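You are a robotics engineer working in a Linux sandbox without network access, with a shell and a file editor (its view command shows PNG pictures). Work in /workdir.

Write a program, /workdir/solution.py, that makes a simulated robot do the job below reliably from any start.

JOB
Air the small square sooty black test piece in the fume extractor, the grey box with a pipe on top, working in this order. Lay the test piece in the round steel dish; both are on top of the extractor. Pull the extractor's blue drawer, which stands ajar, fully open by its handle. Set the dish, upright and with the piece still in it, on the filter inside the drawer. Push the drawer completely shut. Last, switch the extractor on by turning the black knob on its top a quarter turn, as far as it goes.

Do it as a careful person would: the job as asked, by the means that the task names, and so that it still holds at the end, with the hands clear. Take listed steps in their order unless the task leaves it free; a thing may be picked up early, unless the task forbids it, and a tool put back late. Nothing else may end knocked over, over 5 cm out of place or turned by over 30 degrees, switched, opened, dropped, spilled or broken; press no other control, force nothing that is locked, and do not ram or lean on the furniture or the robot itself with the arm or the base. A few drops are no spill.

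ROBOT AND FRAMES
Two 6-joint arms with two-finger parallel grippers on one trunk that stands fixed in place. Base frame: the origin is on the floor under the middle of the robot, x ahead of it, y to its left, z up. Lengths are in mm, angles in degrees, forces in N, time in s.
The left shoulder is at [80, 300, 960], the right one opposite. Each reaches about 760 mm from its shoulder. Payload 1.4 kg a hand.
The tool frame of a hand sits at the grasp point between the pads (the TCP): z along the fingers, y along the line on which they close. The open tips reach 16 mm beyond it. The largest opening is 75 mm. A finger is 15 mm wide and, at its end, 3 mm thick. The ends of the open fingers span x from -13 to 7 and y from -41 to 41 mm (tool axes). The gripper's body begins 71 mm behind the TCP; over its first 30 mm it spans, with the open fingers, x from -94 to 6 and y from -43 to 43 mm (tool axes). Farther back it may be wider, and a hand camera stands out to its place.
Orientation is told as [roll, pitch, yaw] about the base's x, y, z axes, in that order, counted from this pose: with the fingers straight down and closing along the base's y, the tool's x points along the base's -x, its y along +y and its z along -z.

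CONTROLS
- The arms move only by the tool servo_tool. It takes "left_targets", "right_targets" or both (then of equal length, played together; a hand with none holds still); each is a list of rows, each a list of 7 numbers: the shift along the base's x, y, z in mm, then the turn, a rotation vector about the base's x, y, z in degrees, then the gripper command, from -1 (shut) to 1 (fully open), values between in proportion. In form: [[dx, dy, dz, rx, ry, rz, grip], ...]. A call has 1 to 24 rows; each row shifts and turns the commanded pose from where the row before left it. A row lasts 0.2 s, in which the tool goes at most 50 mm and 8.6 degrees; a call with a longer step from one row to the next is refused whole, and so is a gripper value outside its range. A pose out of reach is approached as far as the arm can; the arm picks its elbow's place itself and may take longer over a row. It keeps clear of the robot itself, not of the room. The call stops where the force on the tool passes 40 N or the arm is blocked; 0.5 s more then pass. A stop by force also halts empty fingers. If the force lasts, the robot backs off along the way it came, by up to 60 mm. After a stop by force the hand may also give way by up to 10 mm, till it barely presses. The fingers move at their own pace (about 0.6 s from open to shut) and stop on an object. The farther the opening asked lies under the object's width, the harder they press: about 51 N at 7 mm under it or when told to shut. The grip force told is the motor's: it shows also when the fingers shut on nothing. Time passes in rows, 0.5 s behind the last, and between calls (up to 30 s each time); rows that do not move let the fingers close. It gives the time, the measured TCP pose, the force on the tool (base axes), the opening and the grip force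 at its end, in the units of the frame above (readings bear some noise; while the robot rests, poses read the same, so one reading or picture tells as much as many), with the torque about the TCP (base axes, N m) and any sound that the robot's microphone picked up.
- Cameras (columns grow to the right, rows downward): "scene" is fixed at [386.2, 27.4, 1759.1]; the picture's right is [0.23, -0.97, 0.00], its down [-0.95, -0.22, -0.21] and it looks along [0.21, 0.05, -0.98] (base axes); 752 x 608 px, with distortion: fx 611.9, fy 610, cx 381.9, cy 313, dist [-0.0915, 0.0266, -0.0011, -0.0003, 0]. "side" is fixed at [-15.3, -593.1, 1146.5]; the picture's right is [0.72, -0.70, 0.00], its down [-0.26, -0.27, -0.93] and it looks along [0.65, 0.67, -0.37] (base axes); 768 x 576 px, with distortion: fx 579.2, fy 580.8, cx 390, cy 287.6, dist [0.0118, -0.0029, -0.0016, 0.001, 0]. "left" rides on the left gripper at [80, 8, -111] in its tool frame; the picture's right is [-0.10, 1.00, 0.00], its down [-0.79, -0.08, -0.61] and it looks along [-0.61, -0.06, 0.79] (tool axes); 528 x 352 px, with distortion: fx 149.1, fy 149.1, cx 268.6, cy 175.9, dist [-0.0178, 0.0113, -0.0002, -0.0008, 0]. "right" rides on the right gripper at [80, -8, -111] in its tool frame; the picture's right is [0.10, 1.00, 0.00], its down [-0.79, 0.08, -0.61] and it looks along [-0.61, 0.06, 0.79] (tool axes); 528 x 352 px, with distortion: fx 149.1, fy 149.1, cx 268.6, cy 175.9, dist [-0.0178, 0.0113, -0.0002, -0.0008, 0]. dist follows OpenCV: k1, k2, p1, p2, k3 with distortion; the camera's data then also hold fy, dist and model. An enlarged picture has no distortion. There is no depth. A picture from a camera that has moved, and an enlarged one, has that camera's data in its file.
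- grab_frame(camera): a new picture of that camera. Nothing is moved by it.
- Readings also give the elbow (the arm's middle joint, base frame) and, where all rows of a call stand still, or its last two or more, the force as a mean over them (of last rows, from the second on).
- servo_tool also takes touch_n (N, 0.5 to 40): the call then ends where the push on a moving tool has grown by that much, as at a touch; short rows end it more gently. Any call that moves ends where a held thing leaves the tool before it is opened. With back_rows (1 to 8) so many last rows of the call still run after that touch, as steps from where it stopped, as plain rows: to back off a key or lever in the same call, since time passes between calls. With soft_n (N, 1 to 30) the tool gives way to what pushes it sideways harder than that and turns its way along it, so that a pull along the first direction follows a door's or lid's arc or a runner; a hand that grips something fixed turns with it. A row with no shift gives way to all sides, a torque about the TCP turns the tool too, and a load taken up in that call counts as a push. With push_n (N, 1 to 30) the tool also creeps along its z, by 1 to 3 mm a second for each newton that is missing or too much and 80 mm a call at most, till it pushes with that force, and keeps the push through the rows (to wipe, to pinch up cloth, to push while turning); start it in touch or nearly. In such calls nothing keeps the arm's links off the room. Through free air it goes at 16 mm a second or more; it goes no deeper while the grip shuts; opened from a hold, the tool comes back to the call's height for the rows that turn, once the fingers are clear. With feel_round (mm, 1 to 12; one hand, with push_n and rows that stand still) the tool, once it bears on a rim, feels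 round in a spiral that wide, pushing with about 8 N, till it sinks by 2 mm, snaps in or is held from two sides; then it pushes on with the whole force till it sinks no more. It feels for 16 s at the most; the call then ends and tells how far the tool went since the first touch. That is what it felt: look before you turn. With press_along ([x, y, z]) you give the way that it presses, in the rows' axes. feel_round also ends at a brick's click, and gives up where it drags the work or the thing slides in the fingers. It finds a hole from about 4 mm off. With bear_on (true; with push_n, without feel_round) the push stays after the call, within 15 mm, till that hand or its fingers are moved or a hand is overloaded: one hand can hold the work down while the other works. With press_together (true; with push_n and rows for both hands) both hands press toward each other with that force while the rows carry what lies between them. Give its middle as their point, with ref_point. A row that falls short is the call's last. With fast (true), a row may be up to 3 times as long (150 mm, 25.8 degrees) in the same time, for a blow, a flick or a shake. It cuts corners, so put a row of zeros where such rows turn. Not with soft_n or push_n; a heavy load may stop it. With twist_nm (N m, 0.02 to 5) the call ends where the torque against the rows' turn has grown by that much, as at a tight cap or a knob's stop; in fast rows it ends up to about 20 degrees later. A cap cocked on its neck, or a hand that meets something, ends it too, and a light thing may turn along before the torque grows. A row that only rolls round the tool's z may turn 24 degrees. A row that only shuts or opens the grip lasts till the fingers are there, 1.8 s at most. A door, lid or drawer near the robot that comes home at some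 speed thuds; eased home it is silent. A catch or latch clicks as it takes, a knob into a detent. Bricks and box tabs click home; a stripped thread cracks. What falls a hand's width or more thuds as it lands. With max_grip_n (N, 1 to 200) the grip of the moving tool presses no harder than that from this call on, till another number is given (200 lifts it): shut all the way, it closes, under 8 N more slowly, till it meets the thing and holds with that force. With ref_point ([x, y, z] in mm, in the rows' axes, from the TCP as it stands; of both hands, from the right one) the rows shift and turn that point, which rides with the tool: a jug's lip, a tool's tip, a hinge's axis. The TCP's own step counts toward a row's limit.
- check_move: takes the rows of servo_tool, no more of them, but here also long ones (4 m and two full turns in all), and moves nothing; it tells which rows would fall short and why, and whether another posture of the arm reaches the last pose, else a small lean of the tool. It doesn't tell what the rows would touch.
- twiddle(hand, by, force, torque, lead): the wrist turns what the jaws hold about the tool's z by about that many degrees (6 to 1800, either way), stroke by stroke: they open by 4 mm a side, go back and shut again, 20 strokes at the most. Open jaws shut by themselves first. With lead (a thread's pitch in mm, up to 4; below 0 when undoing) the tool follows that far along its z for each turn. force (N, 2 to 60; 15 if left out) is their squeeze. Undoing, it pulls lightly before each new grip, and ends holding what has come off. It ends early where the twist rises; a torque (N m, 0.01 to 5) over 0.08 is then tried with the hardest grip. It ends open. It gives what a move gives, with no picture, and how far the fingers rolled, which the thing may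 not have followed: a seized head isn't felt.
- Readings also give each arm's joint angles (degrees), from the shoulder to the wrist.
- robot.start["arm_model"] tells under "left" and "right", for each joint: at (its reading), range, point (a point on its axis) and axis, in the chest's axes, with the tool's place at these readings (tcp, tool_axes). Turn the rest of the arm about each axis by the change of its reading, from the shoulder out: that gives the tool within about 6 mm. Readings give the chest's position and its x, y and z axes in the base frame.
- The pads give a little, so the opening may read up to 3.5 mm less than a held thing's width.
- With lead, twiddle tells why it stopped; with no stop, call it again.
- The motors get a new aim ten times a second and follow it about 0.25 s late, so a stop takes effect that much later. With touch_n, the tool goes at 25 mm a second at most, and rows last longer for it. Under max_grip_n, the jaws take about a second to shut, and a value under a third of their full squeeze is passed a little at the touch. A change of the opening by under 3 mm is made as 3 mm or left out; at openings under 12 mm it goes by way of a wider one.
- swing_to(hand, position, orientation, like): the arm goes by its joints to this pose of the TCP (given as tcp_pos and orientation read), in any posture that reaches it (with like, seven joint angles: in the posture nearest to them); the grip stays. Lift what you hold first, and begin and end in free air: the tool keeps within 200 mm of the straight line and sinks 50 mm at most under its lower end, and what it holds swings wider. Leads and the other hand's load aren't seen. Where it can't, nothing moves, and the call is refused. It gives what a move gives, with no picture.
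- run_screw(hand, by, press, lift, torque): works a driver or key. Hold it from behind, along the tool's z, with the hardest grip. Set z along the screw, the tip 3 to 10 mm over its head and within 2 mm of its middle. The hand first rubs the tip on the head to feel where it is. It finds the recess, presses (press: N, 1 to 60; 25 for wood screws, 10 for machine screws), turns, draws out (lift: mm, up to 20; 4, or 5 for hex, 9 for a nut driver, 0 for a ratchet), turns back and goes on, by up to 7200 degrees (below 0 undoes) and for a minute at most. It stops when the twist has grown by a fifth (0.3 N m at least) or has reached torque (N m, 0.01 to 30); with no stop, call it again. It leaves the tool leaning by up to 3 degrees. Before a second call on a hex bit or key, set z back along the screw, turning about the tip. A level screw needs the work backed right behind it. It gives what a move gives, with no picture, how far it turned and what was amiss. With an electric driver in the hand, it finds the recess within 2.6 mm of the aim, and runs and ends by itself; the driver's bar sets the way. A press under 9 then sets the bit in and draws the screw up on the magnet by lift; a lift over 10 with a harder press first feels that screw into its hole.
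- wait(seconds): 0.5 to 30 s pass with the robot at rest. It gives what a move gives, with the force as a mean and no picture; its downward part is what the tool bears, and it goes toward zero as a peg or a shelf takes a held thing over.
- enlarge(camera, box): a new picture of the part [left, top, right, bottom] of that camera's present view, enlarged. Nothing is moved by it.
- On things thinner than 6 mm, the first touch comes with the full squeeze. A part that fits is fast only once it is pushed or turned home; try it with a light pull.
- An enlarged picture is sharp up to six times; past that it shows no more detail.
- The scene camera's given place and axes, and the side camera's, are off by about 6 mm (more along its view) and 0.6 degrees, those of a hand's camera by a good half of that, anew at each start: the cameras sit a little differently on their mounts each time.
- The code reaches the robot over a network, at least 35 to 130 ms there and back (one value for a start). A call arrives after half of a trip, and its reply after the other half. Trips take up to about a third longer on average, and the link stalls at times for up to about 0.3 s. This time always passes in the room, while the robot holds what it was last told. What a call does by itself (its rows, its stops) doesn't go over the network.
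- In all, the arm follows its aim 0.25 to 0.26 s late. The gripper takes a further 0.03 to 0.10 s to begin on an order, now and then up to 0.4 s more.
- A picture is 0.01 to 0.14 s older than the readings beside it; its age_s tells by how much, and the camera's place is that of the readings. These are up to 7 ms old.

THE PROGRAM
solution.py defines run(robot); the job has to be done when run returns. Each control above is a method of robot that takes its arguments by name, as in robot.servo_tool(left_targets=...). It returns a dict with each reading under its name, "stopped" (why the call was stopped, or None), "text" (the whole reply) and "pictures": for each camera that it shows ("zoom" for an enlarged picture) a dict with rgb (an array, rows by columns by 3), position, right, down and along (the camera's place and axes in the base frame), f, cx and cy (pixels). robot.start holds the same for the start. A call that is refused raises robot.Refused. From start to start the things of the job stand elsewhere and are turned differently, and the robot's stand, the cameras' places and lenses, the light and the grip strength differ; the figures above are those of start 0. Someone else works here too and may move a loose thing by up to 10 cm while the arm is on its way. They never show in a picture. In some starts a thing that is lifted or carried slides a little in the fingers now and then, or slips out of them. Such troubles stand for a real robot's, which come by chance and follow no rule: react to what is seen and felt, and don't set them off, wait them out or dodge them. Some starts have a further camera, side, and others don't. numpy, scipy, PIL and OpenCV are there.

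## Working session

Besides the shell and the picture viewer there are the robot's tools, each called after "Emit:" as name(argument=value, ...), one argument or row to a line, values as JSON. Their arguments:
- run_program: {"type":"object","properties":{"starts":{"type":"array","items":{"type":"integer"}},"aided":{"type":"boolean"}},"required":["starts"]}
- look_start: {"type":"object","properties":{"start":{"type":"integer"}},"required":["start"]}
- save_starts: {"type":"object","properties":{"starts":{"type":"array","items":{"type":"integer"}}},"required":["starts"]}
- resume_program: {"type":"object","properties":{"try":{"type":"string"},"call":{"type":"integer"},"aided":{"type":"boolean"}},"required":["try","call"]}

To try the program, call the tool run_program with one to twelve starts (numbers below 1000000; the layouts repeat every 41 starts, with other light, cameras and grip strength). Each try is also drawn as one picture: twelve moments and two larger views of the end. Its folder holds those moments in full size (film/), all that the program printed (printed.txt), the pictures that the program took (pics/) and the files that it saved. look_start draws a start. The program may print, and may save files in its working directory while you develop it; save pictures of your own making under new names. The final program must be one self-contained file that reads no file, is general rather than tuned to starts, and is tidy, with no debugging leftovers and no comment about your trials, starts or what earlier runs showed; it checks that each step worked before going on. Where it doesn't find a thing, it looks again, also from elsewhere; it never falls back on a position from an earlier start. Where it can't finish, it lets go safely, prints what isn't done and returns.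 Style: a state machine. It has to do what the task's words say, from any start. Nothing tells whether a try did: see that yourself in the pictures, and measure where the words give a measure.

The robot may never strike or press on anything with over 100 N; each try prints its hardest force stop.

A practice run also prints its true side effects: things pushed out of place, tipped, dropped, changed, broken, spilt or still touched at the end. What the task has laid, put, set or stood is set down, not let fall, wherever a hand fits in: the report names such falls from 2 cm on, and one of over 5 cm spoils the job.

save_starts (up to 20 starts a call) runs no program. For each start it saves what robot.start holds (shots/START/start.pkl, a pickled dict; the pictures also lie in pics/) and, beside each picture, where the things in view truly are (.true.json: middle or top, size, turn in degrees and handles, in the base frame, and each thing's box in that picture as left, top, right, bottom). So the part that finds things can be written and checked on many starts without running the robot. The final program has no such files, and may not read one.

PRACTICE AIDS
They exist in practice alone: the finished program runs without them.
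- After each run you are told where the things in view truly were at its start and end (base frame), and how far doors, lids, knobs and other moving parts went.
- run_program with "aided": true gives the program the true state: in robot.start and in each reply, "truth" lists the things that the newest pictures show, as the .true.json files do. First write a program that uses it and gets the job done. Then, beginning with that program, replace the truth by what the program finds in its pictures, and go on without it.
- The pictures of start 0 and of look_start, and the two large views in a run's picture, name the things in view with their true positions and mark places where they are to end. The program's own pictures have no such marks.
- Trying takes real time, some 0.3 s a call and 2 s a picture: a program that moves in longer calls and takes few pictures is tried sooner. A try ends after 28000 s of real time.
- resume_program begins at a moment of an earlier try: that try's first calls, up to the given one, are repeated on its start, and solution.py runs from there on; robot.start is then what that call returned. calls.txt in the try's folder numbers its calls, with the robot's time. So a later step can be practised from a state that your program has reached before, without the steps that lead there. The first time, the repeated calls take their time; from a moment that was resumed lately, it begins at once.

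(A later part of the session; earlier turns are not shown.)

```bash
cd /workdir && cat src/a_geom.py src/b_kin.py src/c_vision.py
```

```text
"""Air a test piece in a fume extractor.

Lengths are in mm and angles in degrees. A pose is a 4 x 4 matrix. Things are placed in the
extractor's frame: origin in the middle of its top, x to its right, y to its back, z up.
"""
import itertools
from collections import Counter, namedtuple
from enum import Enum, auto
from functools import lru_cache

import cv2
import numpy as np
from scipy.spatial.transform import Rotation

# ---------------------------------------------------------------------------- sizes of things

TOP_HEIGHT = 800.0
TOP_HALF = 210.0
HEAD_DEPTH = 100.0
HEAD_ROUNDING = 8.0
WORK_ROOM_RIGHT, WORK_ROOM_FRONT = 245.0, -775.0
PIPE_AT = (120.0, 120.0)
PIPE_RADIUS, COLLAR_RADIUS, COLLAR_HEIGHT = 39.5, 48.0, 40.0
DISPLAY_AT, DISPLAY_HALF = (20.0, -150.3, 0.3), (55.0, 15.7)
NOTICE_AT, NOTICE_HALF = (0.0, -210.7, -50.0), (100.0, 15.0)
KNOB_AT = (-130.0, -140.0, 0.0)
KNOB_RADIUS, KNOB_FOOT, KNOB_HEIGHT, RIDGE_HALF = 15.7, 7.0, 25.0, (17.7, 5.0)
POINTER_AT, POINTER_HALF = (9.5, 0.0, 25.0), (6.5, 1.5)
KNOB_OFF, KNOB_ON = 135.0, 45.0
FRONT_AT, FRONT_HALF = (0.0, -218.7, -175.0), (200.0, 7.0, 80.7)
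HANDLE_AT, HANDLE_HALF, HANDLE_RADIUS = (0.0, -265.0, -170.0), 70.0, 6.0
DRAWER_TRAVEL = 300.0
TRAY_HALF = 175.0
FILTER_TOP, FILTER_HALF, FILTER_BED = (0.0, -60.5, -191.0), (132.0, 102.0), -195.0
PIECE_HALF, SOOT_HALF = (25.0, 25.0, 4.0), 23.5
DISH_RADIUS, DISH_FOOT_RADIUS, DISH_HEIGHT, DISH_FLOOR = 74.2, 53.4, 42.3, 13.5
DISH_FLOOR_RADIUS, DISH_WALL_FOOT, DISH_WALL_TOP = 63.0, 62.0, 73.0
WEIGHT_OF = {"piece": 1.5, "dish": 1.6}

X, Y, Z = np.eye(3)


# ---------------------------------------------------------------------------------- geometry

def rot(axes, *angles):
    """The product of turns about the named axes, the first one outermost."""
    matrix = np.eye(3)
    for axis, angle in zip(axes, np.radians(angles)):
        i, j = {"x": (1, 2), "y": (2, 0), "z": (0, 1)}[axis]
        turn = np.eye(3)
        turn[i, i] = turn[j, j] = np.cos(angle)
        turn[j, i], turn[i, j] = np.sin(angle), -np.sin(angle)
        matrix = matrix @ turn
    return matrix


def pose(position=(0, 0, 0), rotation=None):
    matrix = np.eye(4)
    matrix[:3, 3] = position
    if rotation is not None:
        matrix[:3, :3] = rotation
    return matrix


def inv(a):
    return pose(-a[:3, 3] @ a[:3, :3], a[:3, :3].T)


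def apply(a, points):
    return np.asarray(points, float) @ a[:3, :3].T + a[:3, 3]


def nudge(six):
    """The pose given by a shift and a rotation vector."""
    return pose(six[:3], Rotation.from_rotvec(np.array(six[3:], float), degrees=True).as_matrix())


def difference(a, b):
    """The shift and the rotation vector that take pose a to pose b."""
    turn = Rotation.from_matrix(b[:3, :3] @ a[:3, :3].T).as_rotvec(degrees=True)
    return np.r_[b[:3, 3] - a[:3, 3], turn]


def yaw_of(a):
    return np.degrees(np.arctan2(a[1, 0], a[0, 0]))


def tilt_of(a):
    return np.degrees(np.arccos(np.clip(a[2, 2], -1, 1)))


def wrap(angle, period=360.0):
    return (angle + period / 2) % period - period / 2


def unit(v):
    return v / np.maximum(np.linalg.norm(v, axis=-1, keepdims=True), 1e-9)


def best_of(candidates):
    """The choice with the highest rating among (rating, choice) pairs, or None."""
    return max(candidates, key=lambda pair: pair[0], default=(0, None))[1]


def leading(candidates, count=None):
    return sorted(candidates, key=lambda pair: -pair[0])[:count]


class Box:
    """A block between two corners of a frame."""

    def __init__(self, low, high, frame=None):
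        self.low, self.high = np.minimum(low, high).astype(float), np.maximum(low, high).astype(float)
        self.inward = np.eye(4) if frame is None else inv(frame)

    def distance(self, points):
        local = apply(self.inward, points)
        beyond = np.maximum(self.low - local, local - self.high)
        return np.linalg.norm(np.maximum(beyond, 0), axis=-1) + np.minimum(beyond.max(-1), 0)

    def hides(self, eye, points, margin=0.0):
        start = apply(self.inward, eye)
        way = apply(self.inward, points) - start + 1e-9
        a, b = (self.low - margin - start) / way, (self.high + margin - start) / way
        return np.maximum(np.minimum(a, b).max(-1), 0) < np.minimum(np.maximum(a, b).min(-1), 1)


class Drum:
    """A cylinder round the z axis of a frame."""

    def __init__(self, radius, bottom, top, frame):
        self.radius, self.bottom, self.top, self.inward = radius, bottom, top, inv(frame)

    def distance(self, points):
        local = apply(self.inward, points)
        aside = np.hypot(local[..., 0], local[..., 1]) - self.radius
        above = np.maximum(self.bottom - local[..., 2], local[..., 2] - self.top)
        return np.hypot(np.maximum(aside, 0), np.maximum(above, 0)) + np.minimum(np.maximum(aside, above), 0)

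    def hides(self, eye, points, margin=0.0):
        start = apply(self.inward, eye)
        way = apply(self.inward, points) - start + 1e-9
        a, b = (self.bottom - margin - start[2]) / way[..., 2], (self.top + margin - start[2]) / way[..., 2]
        first, last = np.maximum(np.minimum(a, b), 0), np.minimum(np.maximum(a, b), 1)
        nearest = np.clip(-(way[..., :2] @ start[:2]) / (way[..., :2] ** 2).sum(-1), first, last)
        aside = np.linalg.norm(start[:2] + nearest[..., None] * way[..., :2], axis=-1)
        return (first < last) & (aside < self.radius + margin)


class Bowl(Drum):
    """The dish as a hollow body."""

    def __init__(self, frame):
        super().__init__(DISH_RADIUS + 2, 0, DISH_HEIGHT + 1, frame)

    def distance(self, points):
        local = apply(self.inward, points)
        foot = np.array([DISH_WALL_FOOT, 0.0])
        wall = np.array([DISH_WALL_TOP, DISH_HEIGHT - 2]) - foot
        offset = np.stack([np.hypot(local[..., 0], local[..., 1]), local[..., 2]], -1) - foot
        share = np.clip(offset @ wall / (wall @ wall), 0, 1)
        return np.linalg.norm(offset - share[..., None] * wall, axis=-1) - 2.5

    def hides(self, eye, points, margin=0.0):
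        start, local = apply(self.inward, eye), apply(self.inward, points)
        share = (DISH_HEIGHT - start[2]) / (local[..., 2:] - start[2] - 1e-9)
        mouth = (start + share * (local - start))[..., :2]
        within = np.maximum(np.linalg.norm(mouth, axis=-1), np.linalg.norm(local[..., :2], axis=-1)) < DISH_WALL_TOP - 3
        return super().hides(eye, points, margin) & ~(within & (local[..., 2] > DISH_FLOOR - 2) & (start[2] > DISH_HEIGHT))


# -------------------------------------------------------------------------------- kinematics

FINGERS_DOWN = np.diag([-1.0, 1.0, -1.0])
ARM_BASE = {"left": np.array([60.0, 300.0, 960.0]), "right": np.array([60.0, -300.0, 960.0])}
SHOULDER_OUT, UPPER_ARM, FOREARM, FOREARM_BEND, WRIST_LINK = 20.0, 264.0, 252.2, 13.75, 74.0
WRIST_IN_TOOL = np.array([-44.0, 0.0, -166.2])
JOINT_LOW = np.array([-140.0, -80.0, 30.0, -84.0, -80.0, -113.0])
JOINT_HIGH = np.array([140.0, 113.0, 168.0, 84.0, 80.0, 113.0])
GIVE = np.array([0.0, 0.04, 0.04, 0.45, 1.4, 0.0])
STIFFNESS = np.array([80.0, 80.0, 80.0, 10.0, 10.0, 10.0])
STICTION = np.array([0.2, 0.75, 0.55, 0.4, 0.3, 0.35])
WIDEST = 75.0
FINGER_BACK = ((39.4, 12.3), (44.2, -13.7), (60.0, -51.6), (61.0, -62.0))
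FINGER_SLANT = ((-9.0, 36.2, 5.0), (-44.7, 38.7, -33.0))
SLIDE_EDGE = -60.0
TIP_CORNERS = np.array([(7.0, 0.0, 16.0), (0.0, 0.0, 16.0)])


def joints_of(reply, side):
    """The six joint angles, signed alike for both arms."""
    j = reply[side + "_joint angles"]
    sign = 1 if side == "left" else -1
    return np.array([-sign * j[0], j[1], j[3], j[4], sign * (j[5] - 90), sign * j[6]])


def tool_of(reply, side):
    return pose(reply[side + "_tcp_pos"], rot("zyx", *reply[side + "_orientation"][::-1]) @ FINGERS_DOWN)


def skeleton(side, q):
    """Shoulder, elbow and the two wrist joints in the base frame."""
    heading = np.radians(q[0])
    slopes = np.radians([90, q[1], q[1] + q[2] - FOREARM_BEND, q[1] + q[2] + q[3]])
    links = np.c_[np.sin(slopes) * np.cos(heading), np.sin(slopes) * np.sin(heading), np.cos(slopes)]
    return ARM_BASE[side] + np.cumsum(links * np.c_[[SHOULDER_OUT, UPPER_ARM, FOREARM, WRIST_LINK]], axis=0)


def forward(side, q):
    rotation = rot("zyxz", q[0], q[1] + q[2] + q[3] - 180, q[4], q[5]) @ FINGERS_DOWN
    return pose(skeleton(side, q)[3] - rotation @ WRIST_IN_TOOL, rotation)


def fold(out, up, pitch):
    """Shoulder, elbow and wrist angles that bring the forearm's end there, or None beyond the arm's length."""
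    cosine = (out ** 2 + up ** 2 - UPPER_ARM ** 2 - FOREARM ** 2) / (2 * UPPER_ARM * FOREARM)
    if abs(cosine) > 1:
        return None
    bend = np.arccos(cosine)
    lean = np.degrees(np.arctan2(out, up) - np.arctan2(FOREARM * np.sin(bend), UPPER_ARM + FOREARM * cosine))
    elbow = np.degrees(bend) + FOREARM_BEND
    return np.array([lean, elbow, pitch + 180 - lean - elbow])


def extension(q):
    """How far out and up from the shoulder the forearm ends."""
    slopes = np.radians([q[1], q[1] + q[2] - FOREARM_BEND])
    return np.array([np.sin(slopes), np.cos(slopes)]) @ (UPPER_ARM, FOREARM)


def backward(side, tool):
    """Joint angles for a tool pose in the base frame, or None beyond the arm's length."""
    wrist = apply(tool, WRIST_IN_TOOL) - ARM_BASE[side]
    heading = np.degrees(np.arctan2(wrist[1], wrist[0]))
    m = rot("z", -heading) @ tool[:3, :3] @ FINGERS_DOWN
    pitch, sway, roll = np.arctan2(m[0, 2], m[2, 2]), -np.arcsin(np.clip(m[1, 2], -1, 1)), np.arctan2(m[1, 0], m[1, 1])
    middle = fold(np.hypot(wrist[0], wrist[1]) - SHOULDER_OUT + WRIST_LINK * np.sin(pitch),
                  wrist[2] + WRIST_LINK * np.cos(pitch), np.degrees(pitch))
    return None if middle is None else np.r_[heading, middle, np.degrees([sway, roll])]


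def blend(a, b, share):
    """A posture between two others; what stands upright in the hand at both stays upright."""
    ups = [rot("yxz", q[1:4].sum() - 180, q[4], q[5])[2] for q in (a, b)]
    heading, roll = (a + share * (b - a))[[0, 5]]
    up = rot("z", roll) @ unit(ups[0] + share * (ups[1] - ups[0]))
    middle = fold(*(extension(a) + share * (extension(b) - extension(a))), -np.degrees(np.arcsin(up[0])))
    return np.r_[heading, middle, np.degrees(np.arctan2(up[1], up[2])), roll]


def raised(q, height, retreat=0.0):
    """The posture with the hand that much higher, and drawn in at least as far as the arm's length demands."""
    out, up = extension(q)
    longest = max(np.hypot(out, up), 0.98 * (UPPER_ARM + FOREARM))
    up = np.clip(up + height, -0.8 * longest, 0.8 * longest)
    out = min(max(out - retreat, min(out, 220.0)), np.sqrt(longest ** 2 - up ** 2))
    return np.r_[q[0], fold(out, up, q[1:4].sum() - 180), q[4:]]


def droop(q):
    """How far the arm's weight bends it beyond what the joints read."""
    upper, fore, hand = np.sin(np.radians([q[1], q[1] + q[2] - FOREARM_BEND, q[1:4].sum()]))
    hanging, sway = -np.cos(np.radians(q[1:4].sum())), np.radians(q[4])
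    wrist = (1.07 + 0.52 * np.cos(sway)) * hand
    elbow = 5.1 * fore + wrist
    return np.array([0, 8.5 * upper + elbow, elbow, wrist, -0.52 * hanging * np.sin(sway), 0]) * GIVE


def joint_room(q):
    """How far the nearest joint is from the end of its useful range."""
    return -np.inf if q is None else min((q - JOINT_LOW).min(), (JOINT_HIGH - q).min())


def hand_boxes(tool, opening):
    boxes = [Box((-96, -44, -88), (8, 44, -54), tool), Box((-92, -29, -195), (-15, 29, -88), tool)]
    for sign in (-1, 1):
        for low, high, back, thick in ((-3, 16, -18, 6), (-25, -3, -38, 14), (-40, -25, -54, 19), (-66, -40, -96, 22)):
            boxes.append(Box((back, sign * opening / 2, low), (7, sign * (opening / 2 + thick), high), tool))
    return boxes


def arm_drums(side, q, base):
    points = apply(base, skeleton(side, q))
    drums = []
    for a, b, radius in zip(points, points[1:], (48, 48, 58)):
        frame = pose(a, Rotation.align_vectors([b - a], [Z])[0].as_matrix())
        drums.append(Drum(radius, -40, np.linalg.norm(b - a) + 40, frame))
    return drums


@lru_cache(maxsize=None)
def hand_points(side, opening):
    """Points on the hand's surface, camera included, in the tool's frame."""
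    gap = opening / 2
    points = [(x, sign * (gap + y), z) for sign in (-1, 1)
              for z in (15.5, 8, 0, -8, -16, -24, -32, -42, -52, -63)
              for y in (0, np.interp(z, (-52, -14, 16), (23, 6.7, 2.5)))
              for x in np.linspace(6.5, np.interp(z, (-52, -33, 16), (-90, -45, -4)), 4)]
    points += itertools.product((-94, -69, -44, -19, 6), (-43, -21, 0, 21, 43), (-62, -85))
    points += [(-44 + 30 * x, 30 * y, z) for x, y in ((1, 0), (-1.6, 0), (0, 1), (0, -1)) for z in (-110, -145, -185)]
    camera = pose((87.5, 9 if side == "left" else -9, -120.5), rot("y", -37.6))
    points += list(apply(camera, list(itertools.product((-11.5, 11.5), repeat=3))))
    points += [(x, 0, -116) for x in (0, 20, 40, 60)]
    return np.array(points)


# ---------------------------------------------------------------------------------- outlines
# An outline is an array with one row for each sample of an edge: its point, its direction, a
# direction toward its inner side, the channel that shows it, the sign of the step from the outer
# to the inner side (0: either), and its weight.

DARK, LIGHT, EITHER, BLUE, YELLOW = (0, -1), (0, 1), (0, 0), (1, 1), (1, -1)
POINT, ALONG, INWARD, CHANNEL, SIGN, WEIGHT = slice(0, 3), slice(3, 6), slice(6, 9), 9, 10, 11


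def samples(points, along, inward, look, weight):
    rows = np.empty((len(points), 12))
    rows[:, POINT], rows[:, ALONG], rows[:, INWARD], rows[:, CHANNEL:] = points, along, inward, (*look, weight)
    return rows


def line(a, b, inward, look, count, weight=1.0):
    a, b = np.asarray(a, float), np.asarray(b, float)
    return samples(a + np.c_[np.linspace(0, 1, count + 2)[1:-1]] * (b - a), unit(b - a), inward, look, weight)


def ring(centre, radius, look, count, weight=1.0):
    angles = np.arange(count) * 2 * np.pi / count
    out = np.c_[np.cos(angles), np.sin(angles), np.zeros(count)]
    return samples(centre + radius * out, np.cross(Z, out), -out, look, weight)


def facing(rows, eye, slope=0.0):
    """Which samples of a ring lie on the side of its wall that the eye sees from outside."""
    return ((-rows[:, INWARD] - slope * Z) * unit(eye - rows[:, POINT])).sum(1) > 0.03


def patch(centre, u, v, look, spacing):
    return [line(centre + s * a - b, centre + s * a + b, -s * unit(a), look, int(2 * np.linalg.norm(b) / spacing) + 2)
            for a, b in ((u, v), (v, u)) for s in (-1, 1)]


def rod(a, b, radius, eye, look, count, weight=1.0):
    a, b = np.asarray(a, float), np.asarray(b, float)
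    aside = unit(np.cross(b - a, eye - a))
    return [line(a + s * radius * aside, b + s * radius * aside, -s * aside, look, count, weight) for s in (-1, 1)]


def block(centre, half, rounding, eye, look, spacing, crease=0.0, underside=True):
    """The silhouette of a block with rounded edges, and the creases round its top with their weight."""
< truncated lines 351-389 >
...eye, parts[:, POINT], 4.0)]])


def piece_outline(eye):
    """Only the piece's top is sooty; its sides may be lighter or darker than what lies behind them."""
    height = 2 * PIECE_HALF[2]
    if unit(eye - height * Z)[2] < 0.1:
        return np.vstack(block(PIECE_HALF[2] * Z, PIECE_HALF, 0.8, eye, EITHER, 4.0))
    edges = []
    for out in (X, Y, -X, -Y):
        foot, along = PIECE_HALF[0] * out + 0.6 * Z, PIECE_HALF[0] * np.cross(Z, out)
        side_shown = height * (unit(eye - foot) @ out)
        if side_shown >= 4:
            soot = SOOT_HALF * out + height * Z
            edges += [line(soot - along, soot + along, -out, DARK, 10), line(foot - along, foot + along, Z, EITHER, 5, 0.6)]
        else:
            edge = foot if side_shown > 0 else (PIECE_HALF[0] - 0.5) * out + height * Z
            edges.append(line(edge - along, edge + along, -out, DARK, 10))
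    return np.vstack(edges)


def rim_of(place, count):
    """The dish's rim, which is darker than the extractor's top and lighter than the filter."""
    if place[2, 3] > -HEAD_DEPTH:
        return ring(DISH_HEIGHT * Z, DISH_RADIUS, DARK, count)
    return ring(DISH_HEIGHT * Z, DISH_RADIUS + 1, LIGHT, count)


def dish_outline(eye, place):
    rim = rim_of(place, 72)
    near = facing(rim, eye, 0.25)
    rim[near, SIGN], rim[near, WEIGHT] = 0, 0.5
    foot = ring(2 * Z, DISH_FOOT_RADIUS, LIGHT, 40, 0.3)
    floor = ring(DISH_FLOOR * Z, DISH_FLOOR_RADIUS, LIGHT, 48, 0.7)
    return np.vstack([rim, foot[facing(foot, eye, 0.6)], floor[~Bowl(np.eye(4)).hides(eye, floor[:, POINT])]])


def knob_outline(eye):
    half = (*RIDGE_HALF, (KNOB_HEIGHT - KNOB_FOOT) / 2)
    ridge = np.vstack(block((KNOB_FOOT + half[2]) * Z, half, 2.0, eye, DARK, 3.0, underside=False))
    foot, shoulder = ring(0 * Z, KNOB_RADIUS, DARK, 24), ring(KNOB_FOOT * Z, KNOB_RADIUS, DARK, 24)
    disc = np.vstack([foot[facing(foot, eye)], shoulder[~facing(shoulder, eye)]])
    sight = ridge[:, POINT] - eye
    behind = eye + sight * np.c_[(KNOB_FOOT - eye[2]) / sight[:, 2]]
    on_disc = np.hypot(behind[:, 0], behind[:, 1]) < KNOB_RADIUS
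    ridge[on_disc, SIGN], ridge[on_disc, WEIGHT] = 0, 0.3
    covered = Box((-half[0], -half[1], KNOB_FOOT), (half[0], half[1], KNOB_HEIGHT)).hides(eye, disc[:, POINT], 1.0)
    pointer = patch(np.array(POINTER_AT), POINTER_HALF[0] * X, POINTER_HALF[1] * Y, LIGHT, 3)
    return np.vstack([ridge, disc[~covered], *pointer[2:]])


def fingers_outline(eye):
    """The open fingers in the tool's frame, as the hand's own camera sees them."""
    edges = [line((7, 8, SLIDE_EDGE), (7, 22, SLIDE_EDGE), -Z, DARK, 5)]
    for sign in (-1, 1):
        back = np.array([(7, sign * y, z) for y, z in FINGER_BACK])
        edges += [line(a, b, -sign * Y, DARK, count) for a, b, count in zip(back, back[1:], (12, 14, 3))]
        edges.append(line(back[0] - 3 * sign * Y, back[0], -Z, DARK, 1))
        edges.append(line(*(np.array(FINGER_SLANT) * (1, sign, 1)), sign * Y, DARK, 16))
    return np.vstack(edges)


OUTLINES = {"extractor": extractor_outline, "drawer": drawer_outline, "piece": piece_outline,
            "knob": knob_outline, "fingers": fingers_outline}


def plan_view(name, plane):
    """A thing's outline on a plane as seen from straight above."""
    if name == "piece":
        return np.vstack(patch(2 * PIECE_HALF[2] * Z, PIECE_HALF[0] * X, PIECE_HALF[1] * Y, DARK, 4))
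    if name == "dish":
        return rim_of(plane, 90)
    return np.vstack(patch(0 * Z, (TOP_HALF - 2) * X, (TOP_HALF - 2) * Y, LIGHT, 10)
                     + patch(np.array(DISPLAY_AT), DISPLAY_HALF[0] * X, DISPLAY_HALF[1] * Y, DARK, 10)
                     + [ring(np.r_[PIPE_AT, 0], COLLAR_RADIUS, BLUE, 48)])


def solids(name, place):
    """The bodies of a thing that block the view."""
    if name == "extractor":
        inner, pipe = TOP_HALF - 4, pose(np.r_[PIPE_AT, 0])
        return [Box((-inner, -inner, -TOP_HEIGHT), (inner, inner, -4)), Drum(PIPE_RADIUS - 3, 0, 1500, pipe),
                Drum(COLLAR_RADIUS - 3, 0, COLLAR_HEIGHT, pipe)]
    if name == "drawer":
        return [Box(np.subtract(FRONT_AT, FRONT_HALF) + 2, np.add(FRONT_AT, FRONT_HALF) - 2, place)]
    if name == "dish":
        return [Bowl(place)]
    if name == "knob":
        return [Drum(KNOB_RADIUS + 2, 0, KNOB_HEIGHT, place)]
    return [Box((-27, -27, 0), (27, 27, 9), place)]


# ---------------------------------------------------------------------------------- pictures

Fit = namedtuple("Fit", "camera places support seen information")


class View:
    """A picture with its camera's pose in the extractor's frame and the robot's parts that block it."""

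    def __init__(self, picture, camera, screens=(), pivot=None):
        self.camera, self.screens, self.pivot = camera, list(screens), np.eye(4) if pivot is None else pivot
        self.focal = np.array([picture["f"], picture.get("fy", picture["f"])])
        self.centre = np.array([picture["cx"], picture["cy"]])
        self.distortion = picture.get("dist", np.zeros(5))
        self.rgb = picture["rgb"]
        rgb = cv2.GaussianBlur(np.asarray(picture["rgb"], np.float32), (0, 0), 0.7)
        grey = rgb.mean(2)
        rgb /= np.median((rgb[::4, ::4] + 1) / (grey[::4, ::4, None] + 1), axis=(0, 1))
        self.channels = np.dstack([grey, rgb[..., 2] - (rgb[..., 0] + rgb[..., 1]) / 2])
        self.size = np.array(grey.shape[::-1])

    def project(self, points, camera=None):
        local = apply(inv(self.camera if camera is None else camera), points)
        flat = np.clip(local[..., :2] / np.maximum(local[..., 2:], 1e-3), -2.5, 2.5)
        x, y = flat[..., 0], flat[..., 1]
        k1, k2, p1, p2, k3 = self.distortion
        r2 = x * x + y * y
        gain = np.maximum(1 + r2 * (k1 + r2 * (k2 + r2 * k3)), 0.8)
        bent = np.stack([x * gain + 2 * p1 * x * y + p2 * (r2 + 2 * x * x),
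                         y * gain + 2 * p2 * x * y + p1 * (r2 + 2 * y * y)], -1)
        return bent * self.focal + self.centre

    def read(self, pixels):
        flat = np.clip(pixels.reshape(-1, 2), 0, self.size - 1.001)
        (column, row), (right, down) = flat.astype(int).T, (flat % 1).T[..., None]
        image = self.channels
        upper = image[row, column] * (1 - right) + image[row, column + 1] * right
        lower = image[row + 1, column] * (1 - right) + image[row + 1, column + 1] * right
        return (upper * (1 - down) + lower * down).reshape(pixels.shape)

    def shows(self, points, bodies=(), camera=None):
        """Which points lie in the picture with nothing in front of them."""
        camera = self.camera if camera is None else camera
        pixels = self.project(points, camera)
        clear = ((pixels > 3) & (pixels < self.size - 4)).all(-1)
        as_told = apply(self.camera @ inv(camera), points)
        for screen in self.screens:
            clear &= ~screen.hides(self.camera[:3, 3], as_told, 4.0)
        for body in bodies:
            clear &= ~body.hides(camera[:3, 3], points)
        return clear

    def normals(self, rows, place, camera=None):
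        """The pixels of an outline's samples and their unit normals toward the inner side."""
        pixels, ahead, inner = (self.project(apply(place, rows[:, POINT] + step), camera)
                                for step in (0, rows[:, ALONG], rows[:, INWARD]))
        normals = unit((ahead - pixels)[:, ::-1] * (1, -1))
        return pixels, normals * np.c_[np.sign((normals * (inner - pixels)).sum(1))]

    def steps(self, rows, pixels, normals, reach, keep):
        """The offsets and strengths of the likeliest edges along each normal."""
        offsets = np.arange(-reach - 3, reach + 4.0)
        grid = pixels[:, None] + offsets[:, None] * normals[:, None]
        aside = (normals[:, ::-1] * (1.2, -1.2))[:, None]
        both = (self.read(grid) + self.read(grid + aside) + self.read(grid - aside)) / 3
        profile = np.where(np.c_[rows[:, CHANNEL]] > 0, both[..., 1], both[..., 0])
        slope, sign = np.gradient(profile, axis=1), np.c_[rows[:, SIGN]]
        slope = np.where(sign == 0, np.abs(slope), slope * sign)
        level = cv2.blur(both[..., 0], (7, 1))[:, 3:-3] + 25
        before, here, after = slope[:, 2:-4], slope[:, 3:-3], slope[:, 4:-2]
        contrast = np.where((here > before) & (here >= after), np.maximum(here / level - 0.008, 0), 0)
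        fine = offsets[3:-3] + np.clip((after - before) / np.maximum(2 * (2 * here - before - after), 1e-6), -1, 1)
        best = np.argsort(-contrast, axis=1)[:, :keep]
        contrast = np.take_along_axis(contrast, best, 1)
        return np.take_along_axis(fine, best, 1), contrast / (contrast + 0.015)

    def outline(self, name, places, camera):
        """The samples of a thing's outline that this view can show."""
        eye = apply(inv(places[name]), camera[:3, 3])
        rows = dish_outline(eye, places[name]) if name == "dish" else OUTLINES[name](eye)
        bodies = [body for other in places if other != name or name == "extractor" for body in solids(other, places[other])]
        return rows[self.shows(apply(places[name], rows[:, POINT]), bodies, camera)]

    def fit(self, places, spreads):
        """Move the camera and the things until their outlines lie on the picture's edges.

        spreads holds six standard deviations for each thing that may move, in its own axes, and for
        "camera", in the axes of the view's pivot.
        """
        fitted = list(places if "camera" in spreads else spreads)
        free = [(name, axis) for name in spreads for axis in range(6) if spreads[name][axis] > 0]

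        def poses(state):
            moves = {name: np.zeros(6) for name in ("camera", *places)}
            for (name, axis), value in zip(free, state):
                moves[name][axis] = value * spreads[name][axis]
            return (self.pivot @ nudge(moves["camera"]) @ inv(self.pivot) @ self.camera,
                    {name: places[name] @ nudge(moves[name]) for name in places})

        def pixels_at(state):
            camera, moved = poses(state)
            return self.project(np.vstack([apply(moved[name], shown[name][:, POINT]) for name in fitted]), camera)

        state, prior, chance = np.zeros(len(free)), np.eye(len(free)), np.random.default_rng(0)
        for scatter, tries in ((1.2, 96), (0.35, 32), (0.08, 8), (0, 1), (0, 1)):
            camera, moved = poses(state)
            shown = {name: self.outline(name, moved, camera) for name in fitted}
            rows = np.vstack(list(shown.values()))
            if len(rows) < 10:
                return Fit(self.camera, places, dict.fromkeys(places, 0.0), dict.fromkeys(places, 0), None)
            pixels, normals = map(np.vstack, zip(*(self.normals(shown[name], moved[name], camera) for name in fitted)))
            slopes = np.stack([((pixels_at(state + 0.01 * e) - pixels) * normals).sum(1) * 100 for e in prior], 1)
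            doubt = scatter * np.linalg.norm(slopes, axis=1)
            reach = int(np.clip(2.5 * np.percentile(doubt, 80), 4, 70))
            offsets, strengths = self.steps(rows, pixels, normals, reach, 5 if scatter else 3)
            points = np.vstack([apply(moved[name], shown[name][:, POINT]) for name in fitted])
            sharp = np.hypot(0.6, 0.6 * self.focal[0] / apply(inv(camera), points)[:, 2])
            moves = scatter * chance.standard_normal((tries, len(free)))
            moves[0] = 0
            for share in (0.4, 0.3, 0.2, 0.15, 0.1, 0.07, 0.05, 0.05):
                blur = np.hypot(sharp, share * doubt)
                misses = offsets - (moves @ slopes.T)[..., None]
                votes = strengths * np.exp(-0.5 * (misses / np.c_[blur]) ** 2)
                total = votes.sum(-1)
                weights = rows[:, WEIGHT] * total / (total + 0.1) / blur ** 2
                pull = (weights * (votes * misses).sum(-1) / (total + 1e-9)) @ slopes - state - moves
                curvature = (slopes.T * weights[:, None]) @ slopes + prior
                moves = moves + np.linalg.solve(curvature, pull[..., None])[..., 0]
            best = np.argmax(votes.max(-1) @ rows[:, WEIGHT] - 0.5 * ((state + moves) ** 2).sum(1))
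            state = state + moves[best]

        owners = np.repeat(fitted, [len(shown[name]) for name in fitted])
        matched = votes[best].max(-1) * rows[:, WEIGHT]
        support = {name: matched[owners == name].sum() / max(rows[owners == name, WEIGHT].sum(), 1) for name in fitted}
        self.last = (rows, owners, pixels, normals, misses[best], votes[best], points)
        count = sum(name == "camera" for name, _ in free)
        information = None
        if count == 6:
            index = [k for k, (name, _) in enumerate(free) if name == "camera"]
            scale = np.outer(spreads["camera"], spreads["camera"])
            information = (np.linalg.inv(np.linalg.inv(curvature[best])[np.ix_(index, index)]) - np.eye(6)) / scale
        return Fit(*poses(state), support, {name: len(shown[name]) for name in fitted}, information)

    def sweep(self, rows, plane, half, cell, yaws, count):
        """The likeliest places of a flat outline within a square of a plane."""
        size = int(np.linalg.norm(rows[:, :2], axis=1).max() / cell) + 1
        ticks = cell * np.arange(-int(half / cell) - size, int(half / cell) + size + 1)
        grid = apply(plane, np.dstack([*np.meshgrid(ticks, ticks), np.full((len(ticks),) * 2, rows[:, 2].max())]))
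        flat = cv2.GaussianBlur(self.read(self.project(grid)), (0, 0), 0.7)
        slopes = np.stack(np.gradient(flat, axis=(1, 0)), -1) / (flat[..., :1, None] + 25)
        slopes *= self.shows(grid)[..., None, None] / (np.linalg.norm(slopes, axis=-1, keepdims=True) + 0.06)
        slopes = slopes.reshape(len(ticks), len(ticks), 4).astype(np.float32)
        scores = []
        for yaw in yaws:
            pattern = np.zeros((2 * size + 1, 2 * size + 1, 2, 2), np.float32)
            cells = np.rint(rows[:, POINT] @ rot("z", -yaw) / cell).astype(int) + size
            step = unit((rows[:, INWARD] @ rot("z", -yaw))[:, :2]) * np.c_[rows[:, SIGN] * rows[:, WEIGHT]]
            np.add.at(pattern, (cells[:, 1], cells[:, 0], rows[:, CHANNEL].astype(int)), step)
            scores.append(cv2.matchTemplate(slopes, pattern.reshape(2 * size + 1, -1, 4), cv2.TM_CCORR))
        scores, ticks, found = np.array(scores), ticks[size:-size], []
        for _ in range(count):
            turn, row, column = np.unravel_index(scores.argmax(), scores.shape)
            found.append(plane @ pose((ticks[column], ticks[row], 0), rot("z", yaws[turn])))
            alike = np.abs(wrap(np.subtract(yaws, yaws[turn]))) < 86
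            scores[alike, max(row - 5, 0):row + 6, max(column - 5, 0):column + 6] = -np.inf
        return found


def camera_of(picture):
    axes = np.array([picture["right"], picture["down"], picture["along"]]).T
    return pose(picture["position"], Rotation.from_matrix(axes).as_matrix())
```

```bash
cd /workdir && cat src/d_arm.py src/e_scene.py
```

```text
# -------------------------------------------------------------------------------------- arms

class Setback(Exception):
    """A step has not worked."""


class Arm:
    """One arm. It learns from its own camera where the hand truly is, and makes up for sticking joints.

    A posture holds the joints' true angles; the readings differ from it by offsets and droop.
    """

    def __init__(self, robot, side, base):
        self.robot, self.side, self.told_base = robot, side, base
        self.reply = robot.start
        self.aim = tool_of(robot.start, side)
        self.play = np.zeros(6)
        self.gap = WIDEST
        self.load = {}
        self.mount = inv(self.aim) @ camera_of(robot.start["pictures"][side])
        self.mount_known = False
        self.errors = np.zeros(12)
        self.doubt = np.diag(np.square([0.7, 0.9, 1.2, 2.2, 2.2, 2.2, 11, 11, 7, 0.3, 0.3, 0.8]))
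        self.base = base
        self.home = self.reading

    @property
    def reading(self):
        return joints_of(self.reply, self.side)

    @property
    def posture(self):
        return self.posture_at(self.reading)

    @property
    def tool(self):
        return self.tool_at(self.posture)

    @property
    def opening(self):
        return self.reply[self.side + "_opening"]

    @property
    def force(self):
        return np.linalg.norm(self.reply[self.side + "_ft_force"])

    @property
    def shoulder(self):
        return apply(self.base, ARM_BASE[self.side])

    def posture_at(self, reading):
        return reading + self.errors[:6] + droop(reading)

    def reading_at(self, posture):
        return posture - self.errors[:6] - droop(posture - self.errors[:6])

    def tool_at(self, posture):
        return self.base @ forward(self.side, posture)

    def room(self, posture):
        return -np.inf if posture is None else joint_room(self.reading_at(posture))

    def solve(self, tool, room=0.0):
        """The posture for a tool pose, or None if it leaves the joints less room than that."""
        posture = backward(self.side, inv(self.base) @ tool)
        return posture if self.room(posture) >= room else None

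    def toward(self, tool):
        """The posture for a tool pose that is drawn toward the shoulder as far as need be."""
        inward = unit((self.shoulder - tool[:3, 3]) * (1, 1, 0))
        for distance in range(0, 60, 2):
            posture = self.solve(pose(distance * inward) @ tool, -2.0)
            if posture is not None:
                return posture
        raise Setback(f"a pose is out of the {self.side} arm's reach")

    def raised(self, posture, height, retreat):
        """A posture higher up. An empty hand may lean for it, so that the joints stay in their ranges."""
        higher = raised(posture, height, retreat)
        return higher if self.load else self.posture_at(np.clip(self.reading_at(higher), JOINT_LOW, JOINT_HIGH))

    def bearing(self, point):
        return np.degrees(np.arctan2(*(point - self.shoulder)[1::-1]))

    def sensitivity(self):
        """How the tool's pose, in its own axes, changes with each unknown error."""
        moved = [self.base @ nudge(step[6:]) @ forward(self.side, self.posture + step[:6]) for step in 0.01 * np.eye(12)]
        return 100 * np.array([difference(np.eye(4), inv(self.tool) @ tool) for tool in moved]).T

    def spread(self):
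        slopes = self.sensitivity()
        return np.hypot(np.sqrt(np.diag(slopes @ self.doubt @ slopes.T)), [3, 3, 3, 0.7, 0.7, 0.7])

    def learn(self, seen_tool, information):
        """One step of a Kalman filter over the joints' offsets and the base's place."""
        slopes = self.sensitivity()
        self.doubt[:6, :6] += np.diag(np.square([0.15, 0.12, 0.15, 0.25, 0.25, 0.2]))
        noise = 3 * np.linalg.inv(information + 1e-4 * np.eye(6)) + np.diag(np.square([0.4] * 3 + [0.12] * 3))
        gain = self.doubt @ slopes.T @ np.linalg.inv(slopes @ self.doubt @ slopes.T + noise)
        self.errors += gain @ difference(np.eye(4), inv(self.tool) @ seen_tool)
        self.doubt -= gain @ slopes @ self.doubt
        self.base = self.told_base @ nudge(self.errors[6:])

    def lead(self):
        """How far each joint's command lies from its reading."""
        commanded = backward(self.side, self.aim)
        return np.zeros(6) if commanded is None else commanded - self.reading

    def sag(self, posture):
        """How far each joint's command has to lead for the arm to bear its load."""
        def energy(q):
            return sum(WEIGHT_OF[name] * (forward(self.side, q) @ held)[2, 3] for name, held in self.load.items()) / 1000

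        torques = np.degrees([energy(posture + step) - energy(posture) for step in np.eye(6)])
        return np.degrees(torques / STIFFNESS)

    def send(self, aims, **options):
        """Run the commanded pose through these poses. Tells whether the call ran to its end."""
        before, lead, poses = self.reading, self.lead(), [self.aim, *aims]
        rows = [[*map(float, difference(a, b)), 2 * self.gap / WIDEST - 1] for a, b in zip(poses, poses[1:])]
        self.reply = self.robot.servo_tool(**{self.side + "_targets": rows}, **options)
        self.aim = poses[-1]
        there = tool_of(self.reply, self.side)
        if "now the measured one" in (self.reply["stopped"] or ""):
            self.aim = there
        elif self.reply["stopped"]:
            along = [pose(a[:3, 3] + share * row[:3], (nudge(share * row[:6]) @ a)[:3, :3])
                     for a, row in zip(poses, np.array(rows)) for share in np.linspace(0, 1, 21)]
            self.aim = min(along, key=lambda aim: np.linalg.norm(difference(aim, there)))
        if "as far as the arm can" in self.reply["text"]:
            self.play = np.clip(self.reading - before, -STICTION, STICTION)
            self.aim = forward(self.side, self.reading + self.play + self.sag(self.reading))
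        else:
            self.play = np.clip(self.play + self.lead() - lead, -1.3 * STICTION, 1.3 * STICTION)
        return not self.reply["stopped"]

    def follow(self, postures, pace, strain=1.5, **options):
        """Go through the postures at pace mm a row, keeping at most strain degrees of what else now loads the joints."""
        postures = [self.posture, *postures]
        path = np.array([self.reading] + [self.reading_at(blend(a, b, share)) for a, b in zip(postures, postures[1:])
                                          for share in np.linspace(0, 1, 17)[1:]])
        load, play = self.lead() - self.play, self.play
        sags = np.linspace(self.sag(postures[0]), self.sag(postures[-1]), len(path))
        kept = np.clip(load - sags[0], -strain, strain)
        commands = [path[0] + self.lead()]
        for count, (a, b) in enumerate(zip(path, path[1:]), 1):
            play = np.clip(play + 2.5 * (b - a), np.minimum(play, -STICTION), np.maximum(play, STICTION))
            eased = load + min(count / 8, 1) * (sags[count] + kept - load)
            commands.append(np.clip(b + eased + play, JOINT_LOW - 3, JOINT_HIGH + 3))
        poses = [forward(self.side, command) for command in commands]
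        steps = np.array([difference(a, b) for a, b in zip(poses, poses[1:])])
        rows = np.maximum(np.linalg.norm(steps[:, :3], axis=1) / pace,
                          np.linalg.norm(steps[:, 3:], axis=1) / np.clip(0.3 * pace, 1.0, 5.0))
        clock = np.r_[0, np.cumsum(rows + 1e-6)]
        stops = np.linspace(0, clock[-1], int(clock[-1] / 23) + 2)
        for begin, end in zip(stops, stops[1:]):
            times = begin + (end - begin) * np.sin(np.linspace(0, np.pi / 2, int(end - begin) + 3)[1:]) ** 2
            aims = np.array([np.interp(times, clock, joint) for joint in np.transpose(commands)]).T
            if not self.send([forward(self.side, aim) for aim in aims], **options):
                return False
        return True

    def move(self, postures, pace, strain=1.5):
        if not self.follow(postures, pace, strain):
            raise Setback(f"the {self.side} arm was stopped: {self.reply['stopped']}")

    def reach(self, tool, pace=10.0, within=None, strain=1.5):
        """Go to a nearby tool pose and, if asked, correct until the hand rests within so many mm of it or is held up."""
        posture = self.toward(tool)
        self.move([posture], pace, strain)
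        for _ in range(5 if within else 0):
            before = self.tool
            shift, turn = np.linalg.norm(difference(before, self.tool_at(posture)).reshape(2, 3), axis=1)
            if shift < within and turn < 0.7 * within:
                break
            self.move([posture], pace, strain + 2)
            if shift > 8 and np.linalg.norm(difference(before, self.tool)[:3]) < 0.25 * shift:
                break

    def press(self, shift, pace, strain):
        """Ask for a small shift on top of the present pressure. Gives how far the hand has followed it."""
        before = self.tool
        self.follow([self.toward(pose(shift) @ before)], pace, strain)
        return unit(shift) @ difference(before, self.tool)[:3]

    def grip(self, gap, force=200.0):
        self.gap = gap
        self.send([self.aim] * 6, max_grip_n=force)

    def hand_bodies(self, tool):
        return hand_boxes(tool, self.opening) + [body for name, held in self.load.items() for body in solids(name, tool @ held)]

    def bodies(self):
        camera = Box((0, -22, -138), (104, 22, -104), self.tool)
        return [*self.hand_bodies(self.tool), camera, *arm_drums(self.side, self.posture, self.base)]


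# ------------------------------------------------------------------------------------- scene

FREEDOM = {"drawer": (0, 1.5, 0, 0, 0, 0), "knob": (0, 0, 0, 0, 0, 2), "dish": (1, 1, 0, 0, 0, 0),
           "piece": (1, 1, 0, 0, 0, 1.5)}
SLIDES = ((0, (2, 1.2, 2, 1.2, 3, 1.2), 0.0), (0, (7, 1.2, 7, 3, 12, 2), 0.1), (14, (7, 2, 7, 7, 12, 2), 0.15))
CAMERA_SLACK = (1.5, 1.5, 2.5, 0.7, 0.7, 0.3)
GRAZING = 0.22
BUILT_IN = ("drawer", "knob")
ENOUGH = {"extractor": (0.42, 30), "drawer": (0.42, 15), "knob": (0.62, 25), "dish": (0.42, 45), "piece": (0.66, 24)}


def holds(fit, name):
    support, count = ENOUGH[name]
    return fit.support[name] >= support and fit.seen[name] >= count


def merit(fit, name):
    return (fit.support[name] - 0.3) * fit.seen[name]


def steepness(fit, name):
    return unit(fit.camera[:3, 3] - fit.places[name][:3, 3])[2]


class Scene:
    """What the cameras have told about the extractor, the things on it and the arms."""

    def __init__(self, robot):
        self.robot = robot
        self.places = {"extractor": np.eye(4)}
        self.cameras = {}
        self.arms = {}

    def picture(self, camera):
        return self.robot.grab_frame(camera=camera)["pictures"][camera]

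    def find_extractor(self, pictures, reply):
        """Place the fixed cameras and the robot's base in the extractor's frame. Gives the base, or None."""
        def view_from(picture, base):
            screens = [body for side in ARM_BASE for body in arm_drums(side, joints_of(reply, side), base)
                       + hand_boxes(base @ tool_of(reply, side), WIDEST)]
            return View(picture, base @ camera_of(picture), screens)

        def fitted(picture, base, spread):
            view = view_from(picture, base)
            return view.fit({"extractor": np.eye(4)}, {"camera": spread})

        level = pose((300, 0, TOP_HEIGHT))
        guesses = [(fitted(picture, inv(guess), (8, 8, 8, 0.6, 0.6, 1.5)), picture) for picture in pictures.values()
                   for guess in view_from(picture, np.eye(4)).sweep(plan_view("extractor", level), level, 900, 8, range(0, 360, 3), 4)]
        fit, picture = max(guesses, key=lambda guess: merit(guess[0], "extractor"))
        if merit(fit, "extractor") < 40:
            return None
        bases = []
        for name, other in pictures.items():
            own = fitted(other, fit.camera @ inv(camera_of(picture)), (15, 15, 12, 0.8, 0.8, 1.0))
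            if holds(own, "extractor"):
                self.cameras[name] = View(other, own.camera)
                bases.append(camera_of(other) @ inv(own.camera))
        self.cameras = dict(sorted(self.cameras.items(), key=lambda item: -unit(item[1].camera[:3, 3])[2]))
        mean = np.mean(bases, axis=0)
        return inv(pose((*mean[:2, 3], TOP_HEIGHT), rot("z", yaw_of(mean))))

    def fixed_view(self, camera, name):
        """An enlarged picture of the region in which a thing can be."""
        if name == "knob":
            region = [(middle - 45, middle + 45) for middle in KNOB_AT]
        else:
            front = HANDLE_AT[1] - (DRAWER_TRAVEL if name == "drawer" else self.drawer_out)
            region = [(-TOP_HALF, TOP_HALF), (front, -150 if name == "drawer" else TOP_HALF), (FILTER_TOP[2], DISH_HEIGHT)]
        whole = self.cameras[camera]
        pixels = np.clip(whole.project(list(itertools.product(*region))), 0, whole.size - 1).astype(int)
        if np.ptp(pixels, axis=0).min() < 30:
            picture = self.picture(camera)
        else:
            picture = self.robot.enlarge(camera=camera, box=[*pixels.min(0).tolist(), *pixels.max(0).tolist()])["pictures"]["zoom"]
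        return View(picture, whole.camera, [body for arm in self.arms.values() for body in arm.bodies()])

    def hand_view(self, arm):
        """A picture from the hand. It tells the arm where it truly is, and how its load sits in the fingers."""
        picture = self.picture(arm.side)
        if not arm.mount_known and arm.opening > WIDEST - 1:
            fit = View(picture, arm.mount, pivot=arm.mount).fit({"fingers": np.eye(4)}, {"camera": (3, 3, 4.5, 0.3, 0.3, 0.3)})
            if fit.support["fingers"] > 0.5:
                arm.mount, arm.mount_known = fit.camera, True
        if arm.load:
            self.check_load(arm, View(picture, arm.tool @ arm.mount, hand_boxes(arm.tool, arm.opening), arm.tool))
        others = [body for other in self.arms.values() if other is not arm for body in other.bodies()]
        spreads = {name: 1.5 * np.array(FREEDOM[name]) for name in self.places if name in FREEDOM}
        view = View(picture, arm.tool @ arm.mount, arm.hand_bodies(arm.tool) + others, arm.tool)
        fit = view.fit(self.places, {"camera": arm.spread(), **spreads})
        if sum(merit(fit, name) for name in ("extractor", "drawer") if name in self.places) > 12:
            view.camera, view.pivot = fit.camera, fit.camera @ inv(arm.mount)
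            view.screens = arm.hand_bodies(view.pivot) + others
            arm.learn(view.pivot, fit.information)
        return view

    @staticmethod
    def check_load(arm, view):
        """Note how far the load has slid in the fingers."""
        (name, held), tool = next(iter(arm.load.items())), arm.tool
        fits = [(view.fit({name: tool @ pose(slide * Z) @ held}, {"camera": spread}), doubt) for slide, spread, doubt in SLIDES]
        fit = best_of((fit.support[name] - doubt, fit) for fit, doubt in fits if holds(fit, name))
        if fit:
            moved = arm.mount @ inv(fit.camera) @ fit.places[name] @ inv(held)
            arm.load = {each: moved @ place for each, place in arm.load.items()}

    def guesses(self, view, name):
        """Places from which to look for a thing that isn't where it was."""
        if name == "drawer":
            return [pose(-out * Y) for out in np.arange(0, DRAWER_TRAVEL + 1, 30)]
        if name == "knob":
            return [pose(KNOB_AT, rot("z", angle)) for angle in np.linspace(KNOB_ON, KNOB_OFF, 5)]
        planes = [(np.eye(4), TOP_HALF)]
        if self.drawer_out > DRAWER_TRAVEL / 2:
            planes.append((self.filter, FILTER_HALF[0]))
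        if name == "piece" and "dish" in self.places:
            planes.append((self.places["dish"] @ pose(DISH_FLOOR * Z), 36))
        yaws = range(0, 90, 6) if name == "piece" else [0]
        return [guess for plane, half in planes for guess in view.sweep(plan_view(name, plane), plane, half, 3, yaws, 2)]

    def spot(self, view, name):
        """Find a thing in a view and note its place. Tells whether it was found."""
        built_in = name in BUILT_IN
        spreads = {name: 6 * np.array(FREEDOM[name]), **({"camera": CAMERA_SLACK} if built_in else {})}
        others = {"extractor": np.eye(4)} if built_in else self.places

        def fits_from(guesses):
            fits = [view.fit({**others, name: guess}, spreads) for guess in guesses]
            return [fit for fit in fits if holds(fit, name) and (built_in or steepness(fit, name) > GRAZING)]

        fits = fits_from([self.places[name]] if name in self.places else [])
        if not fits or built_in:
            fits += fits_from(self.guesses(view, name))
        if fits:
            self.places[name] = max(fits, key=lambda fit: merit(fit, name)).places[name]
        return bool(fits)

    def take(self, arm, *names):
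        arm.load = {name: inv(arm.tool) @ self.places.pop(name) for name in names}

    def leave(self, arm):
        """Note the arm's load as standing level on what lies under it."""
        for name, held in arm.load.items():
            place = arm.tool @ held
            x, y = place[:2, 3]
            height = FILTER_BED if y < -TOP_HALF else 0.0
            if name == "piece" and np.hypot(*(self.places["dish"][:2, 3] - (x, y))) < DISH_RADIUS:
                height += DISH_FLOOR
            self.places[name] = pose((x, y, height), rot("z", yaw_of(place)))
        arm.load = {}

    def slide(self, out):
        """Note the drawer, with what is in it, as that far out."""
        shift = pose((self.drawer_out - out) * Y)
        for name in ("drawer", *self.in_drawer):
            self.places[name] = shift @ self.places[name]

    @property
    def in_drawer(self):
        return [name for name, place in self.places.items() if place[2, 3] < -HEAD_DEPTH]

    @property
    def piece_in_dish(self):
        x, y, z = self.places["piece"][:3, 3] - self.places["dish"][:3, 3]
        return np.hypot(x, y) < DISH_FLOOR_RADIUS and -5 < z < DISH_HEIGHT

    @property
    def dish_on_filter(self):
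        x, y, z = np.abs(self.places["dish"][:3, 3] - self.filter[:3, 3])
        return x < FILTER_HALF[0] - DISH_WALL_FOOT and y < FILTER_HALF[1] - DISH_WALL_FOOT and z < 5

    @property
    def drawer_out(self):
        return -self.places["drawer"][1, 3] if "drawer" in self.places else 0.0

    @property
    def filter(self):
        return self.places["drawer"] @ pose((*FILTER_TOP[:2], FILTER_BED))

    @property
    def knob_angle(self):
        return 90 + wrap(yaw_of(self.places["knob"]) - 90, 180)

    def obstacles(self, arm, without=(), **moved):
        """Everything that an arm has to keep off, by name."""
        places = {name: place for name, place in {**self.places, **moved}.items() if name not in without}
        pipe, far = pose(np.r_[PIPE_AT, 0]), 3000
        found = {"extractor": [Box((-TOP_HALF, -TOP_HALF, -TOP_HEIGHT), (TOP_HALF, TOP_HALF, 0))],
                 "room": [Drum(COLLAR_RADIUS + 5, 0, far, pipe), Box((WORK_ROOM_RIGHT, -far, -far), (far, far, far)),
                          Box((15, -far, -far), (far, WORK_ROOM_FRONT, far))],
                 "robot": [Box((-85, -428, 792), (160, 428, 898), arm.base), Drum(80, 0, far, arm.base)]
                 + [body for other in self.arms.values() if other is not arm for body in other.bodies()],
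                 "knob": [Drum(RIDGE_HALF[0] + 1, 0, KNOB_HEIGHT, pose(KNOB_AT))]}
        if "drawer" in places:
            drawer, (_, y, z) = places["drawer"], HANDLE_AT
            found["drawer"] = [Box(np.subtract(FRONT_AT, FRONT_HALF), np.add(FRONT_AT, FRONT_HALF), drawer)]
            found["filter"] = [Box((-TRAY_HALF, -TOP_HALF, -250), (TRAY_HALF, 100, FILTER_TOP[2]), drawer)]
            found["handle"] = [Box((-HANDLE_HALF - HANDLE_RADIUS, y - HANDLE_RADIUS, z - HANDLE_RADIUS),
                                   (HANDLE_HALF + HANDLE_RADIUS, FRONT_AT[1], z + HANDLE_RADIUS), drawer)]
        if "dish" in places:
            found["dish"] = [Bowl(places["dish"])]
            found["dish floor"] = [Drum(DISH_FLOOR_RADIUS, 0, DISH_FLOOR, places["dish"])]
        if "piece" in places:
            found["piece"] = [Box((-PIECE_HALF[0], -PIECE_HALF[1], 0), np.multiply(PIECE_HALF, (1, 1, 2)), places["piece"])]
        return found
```

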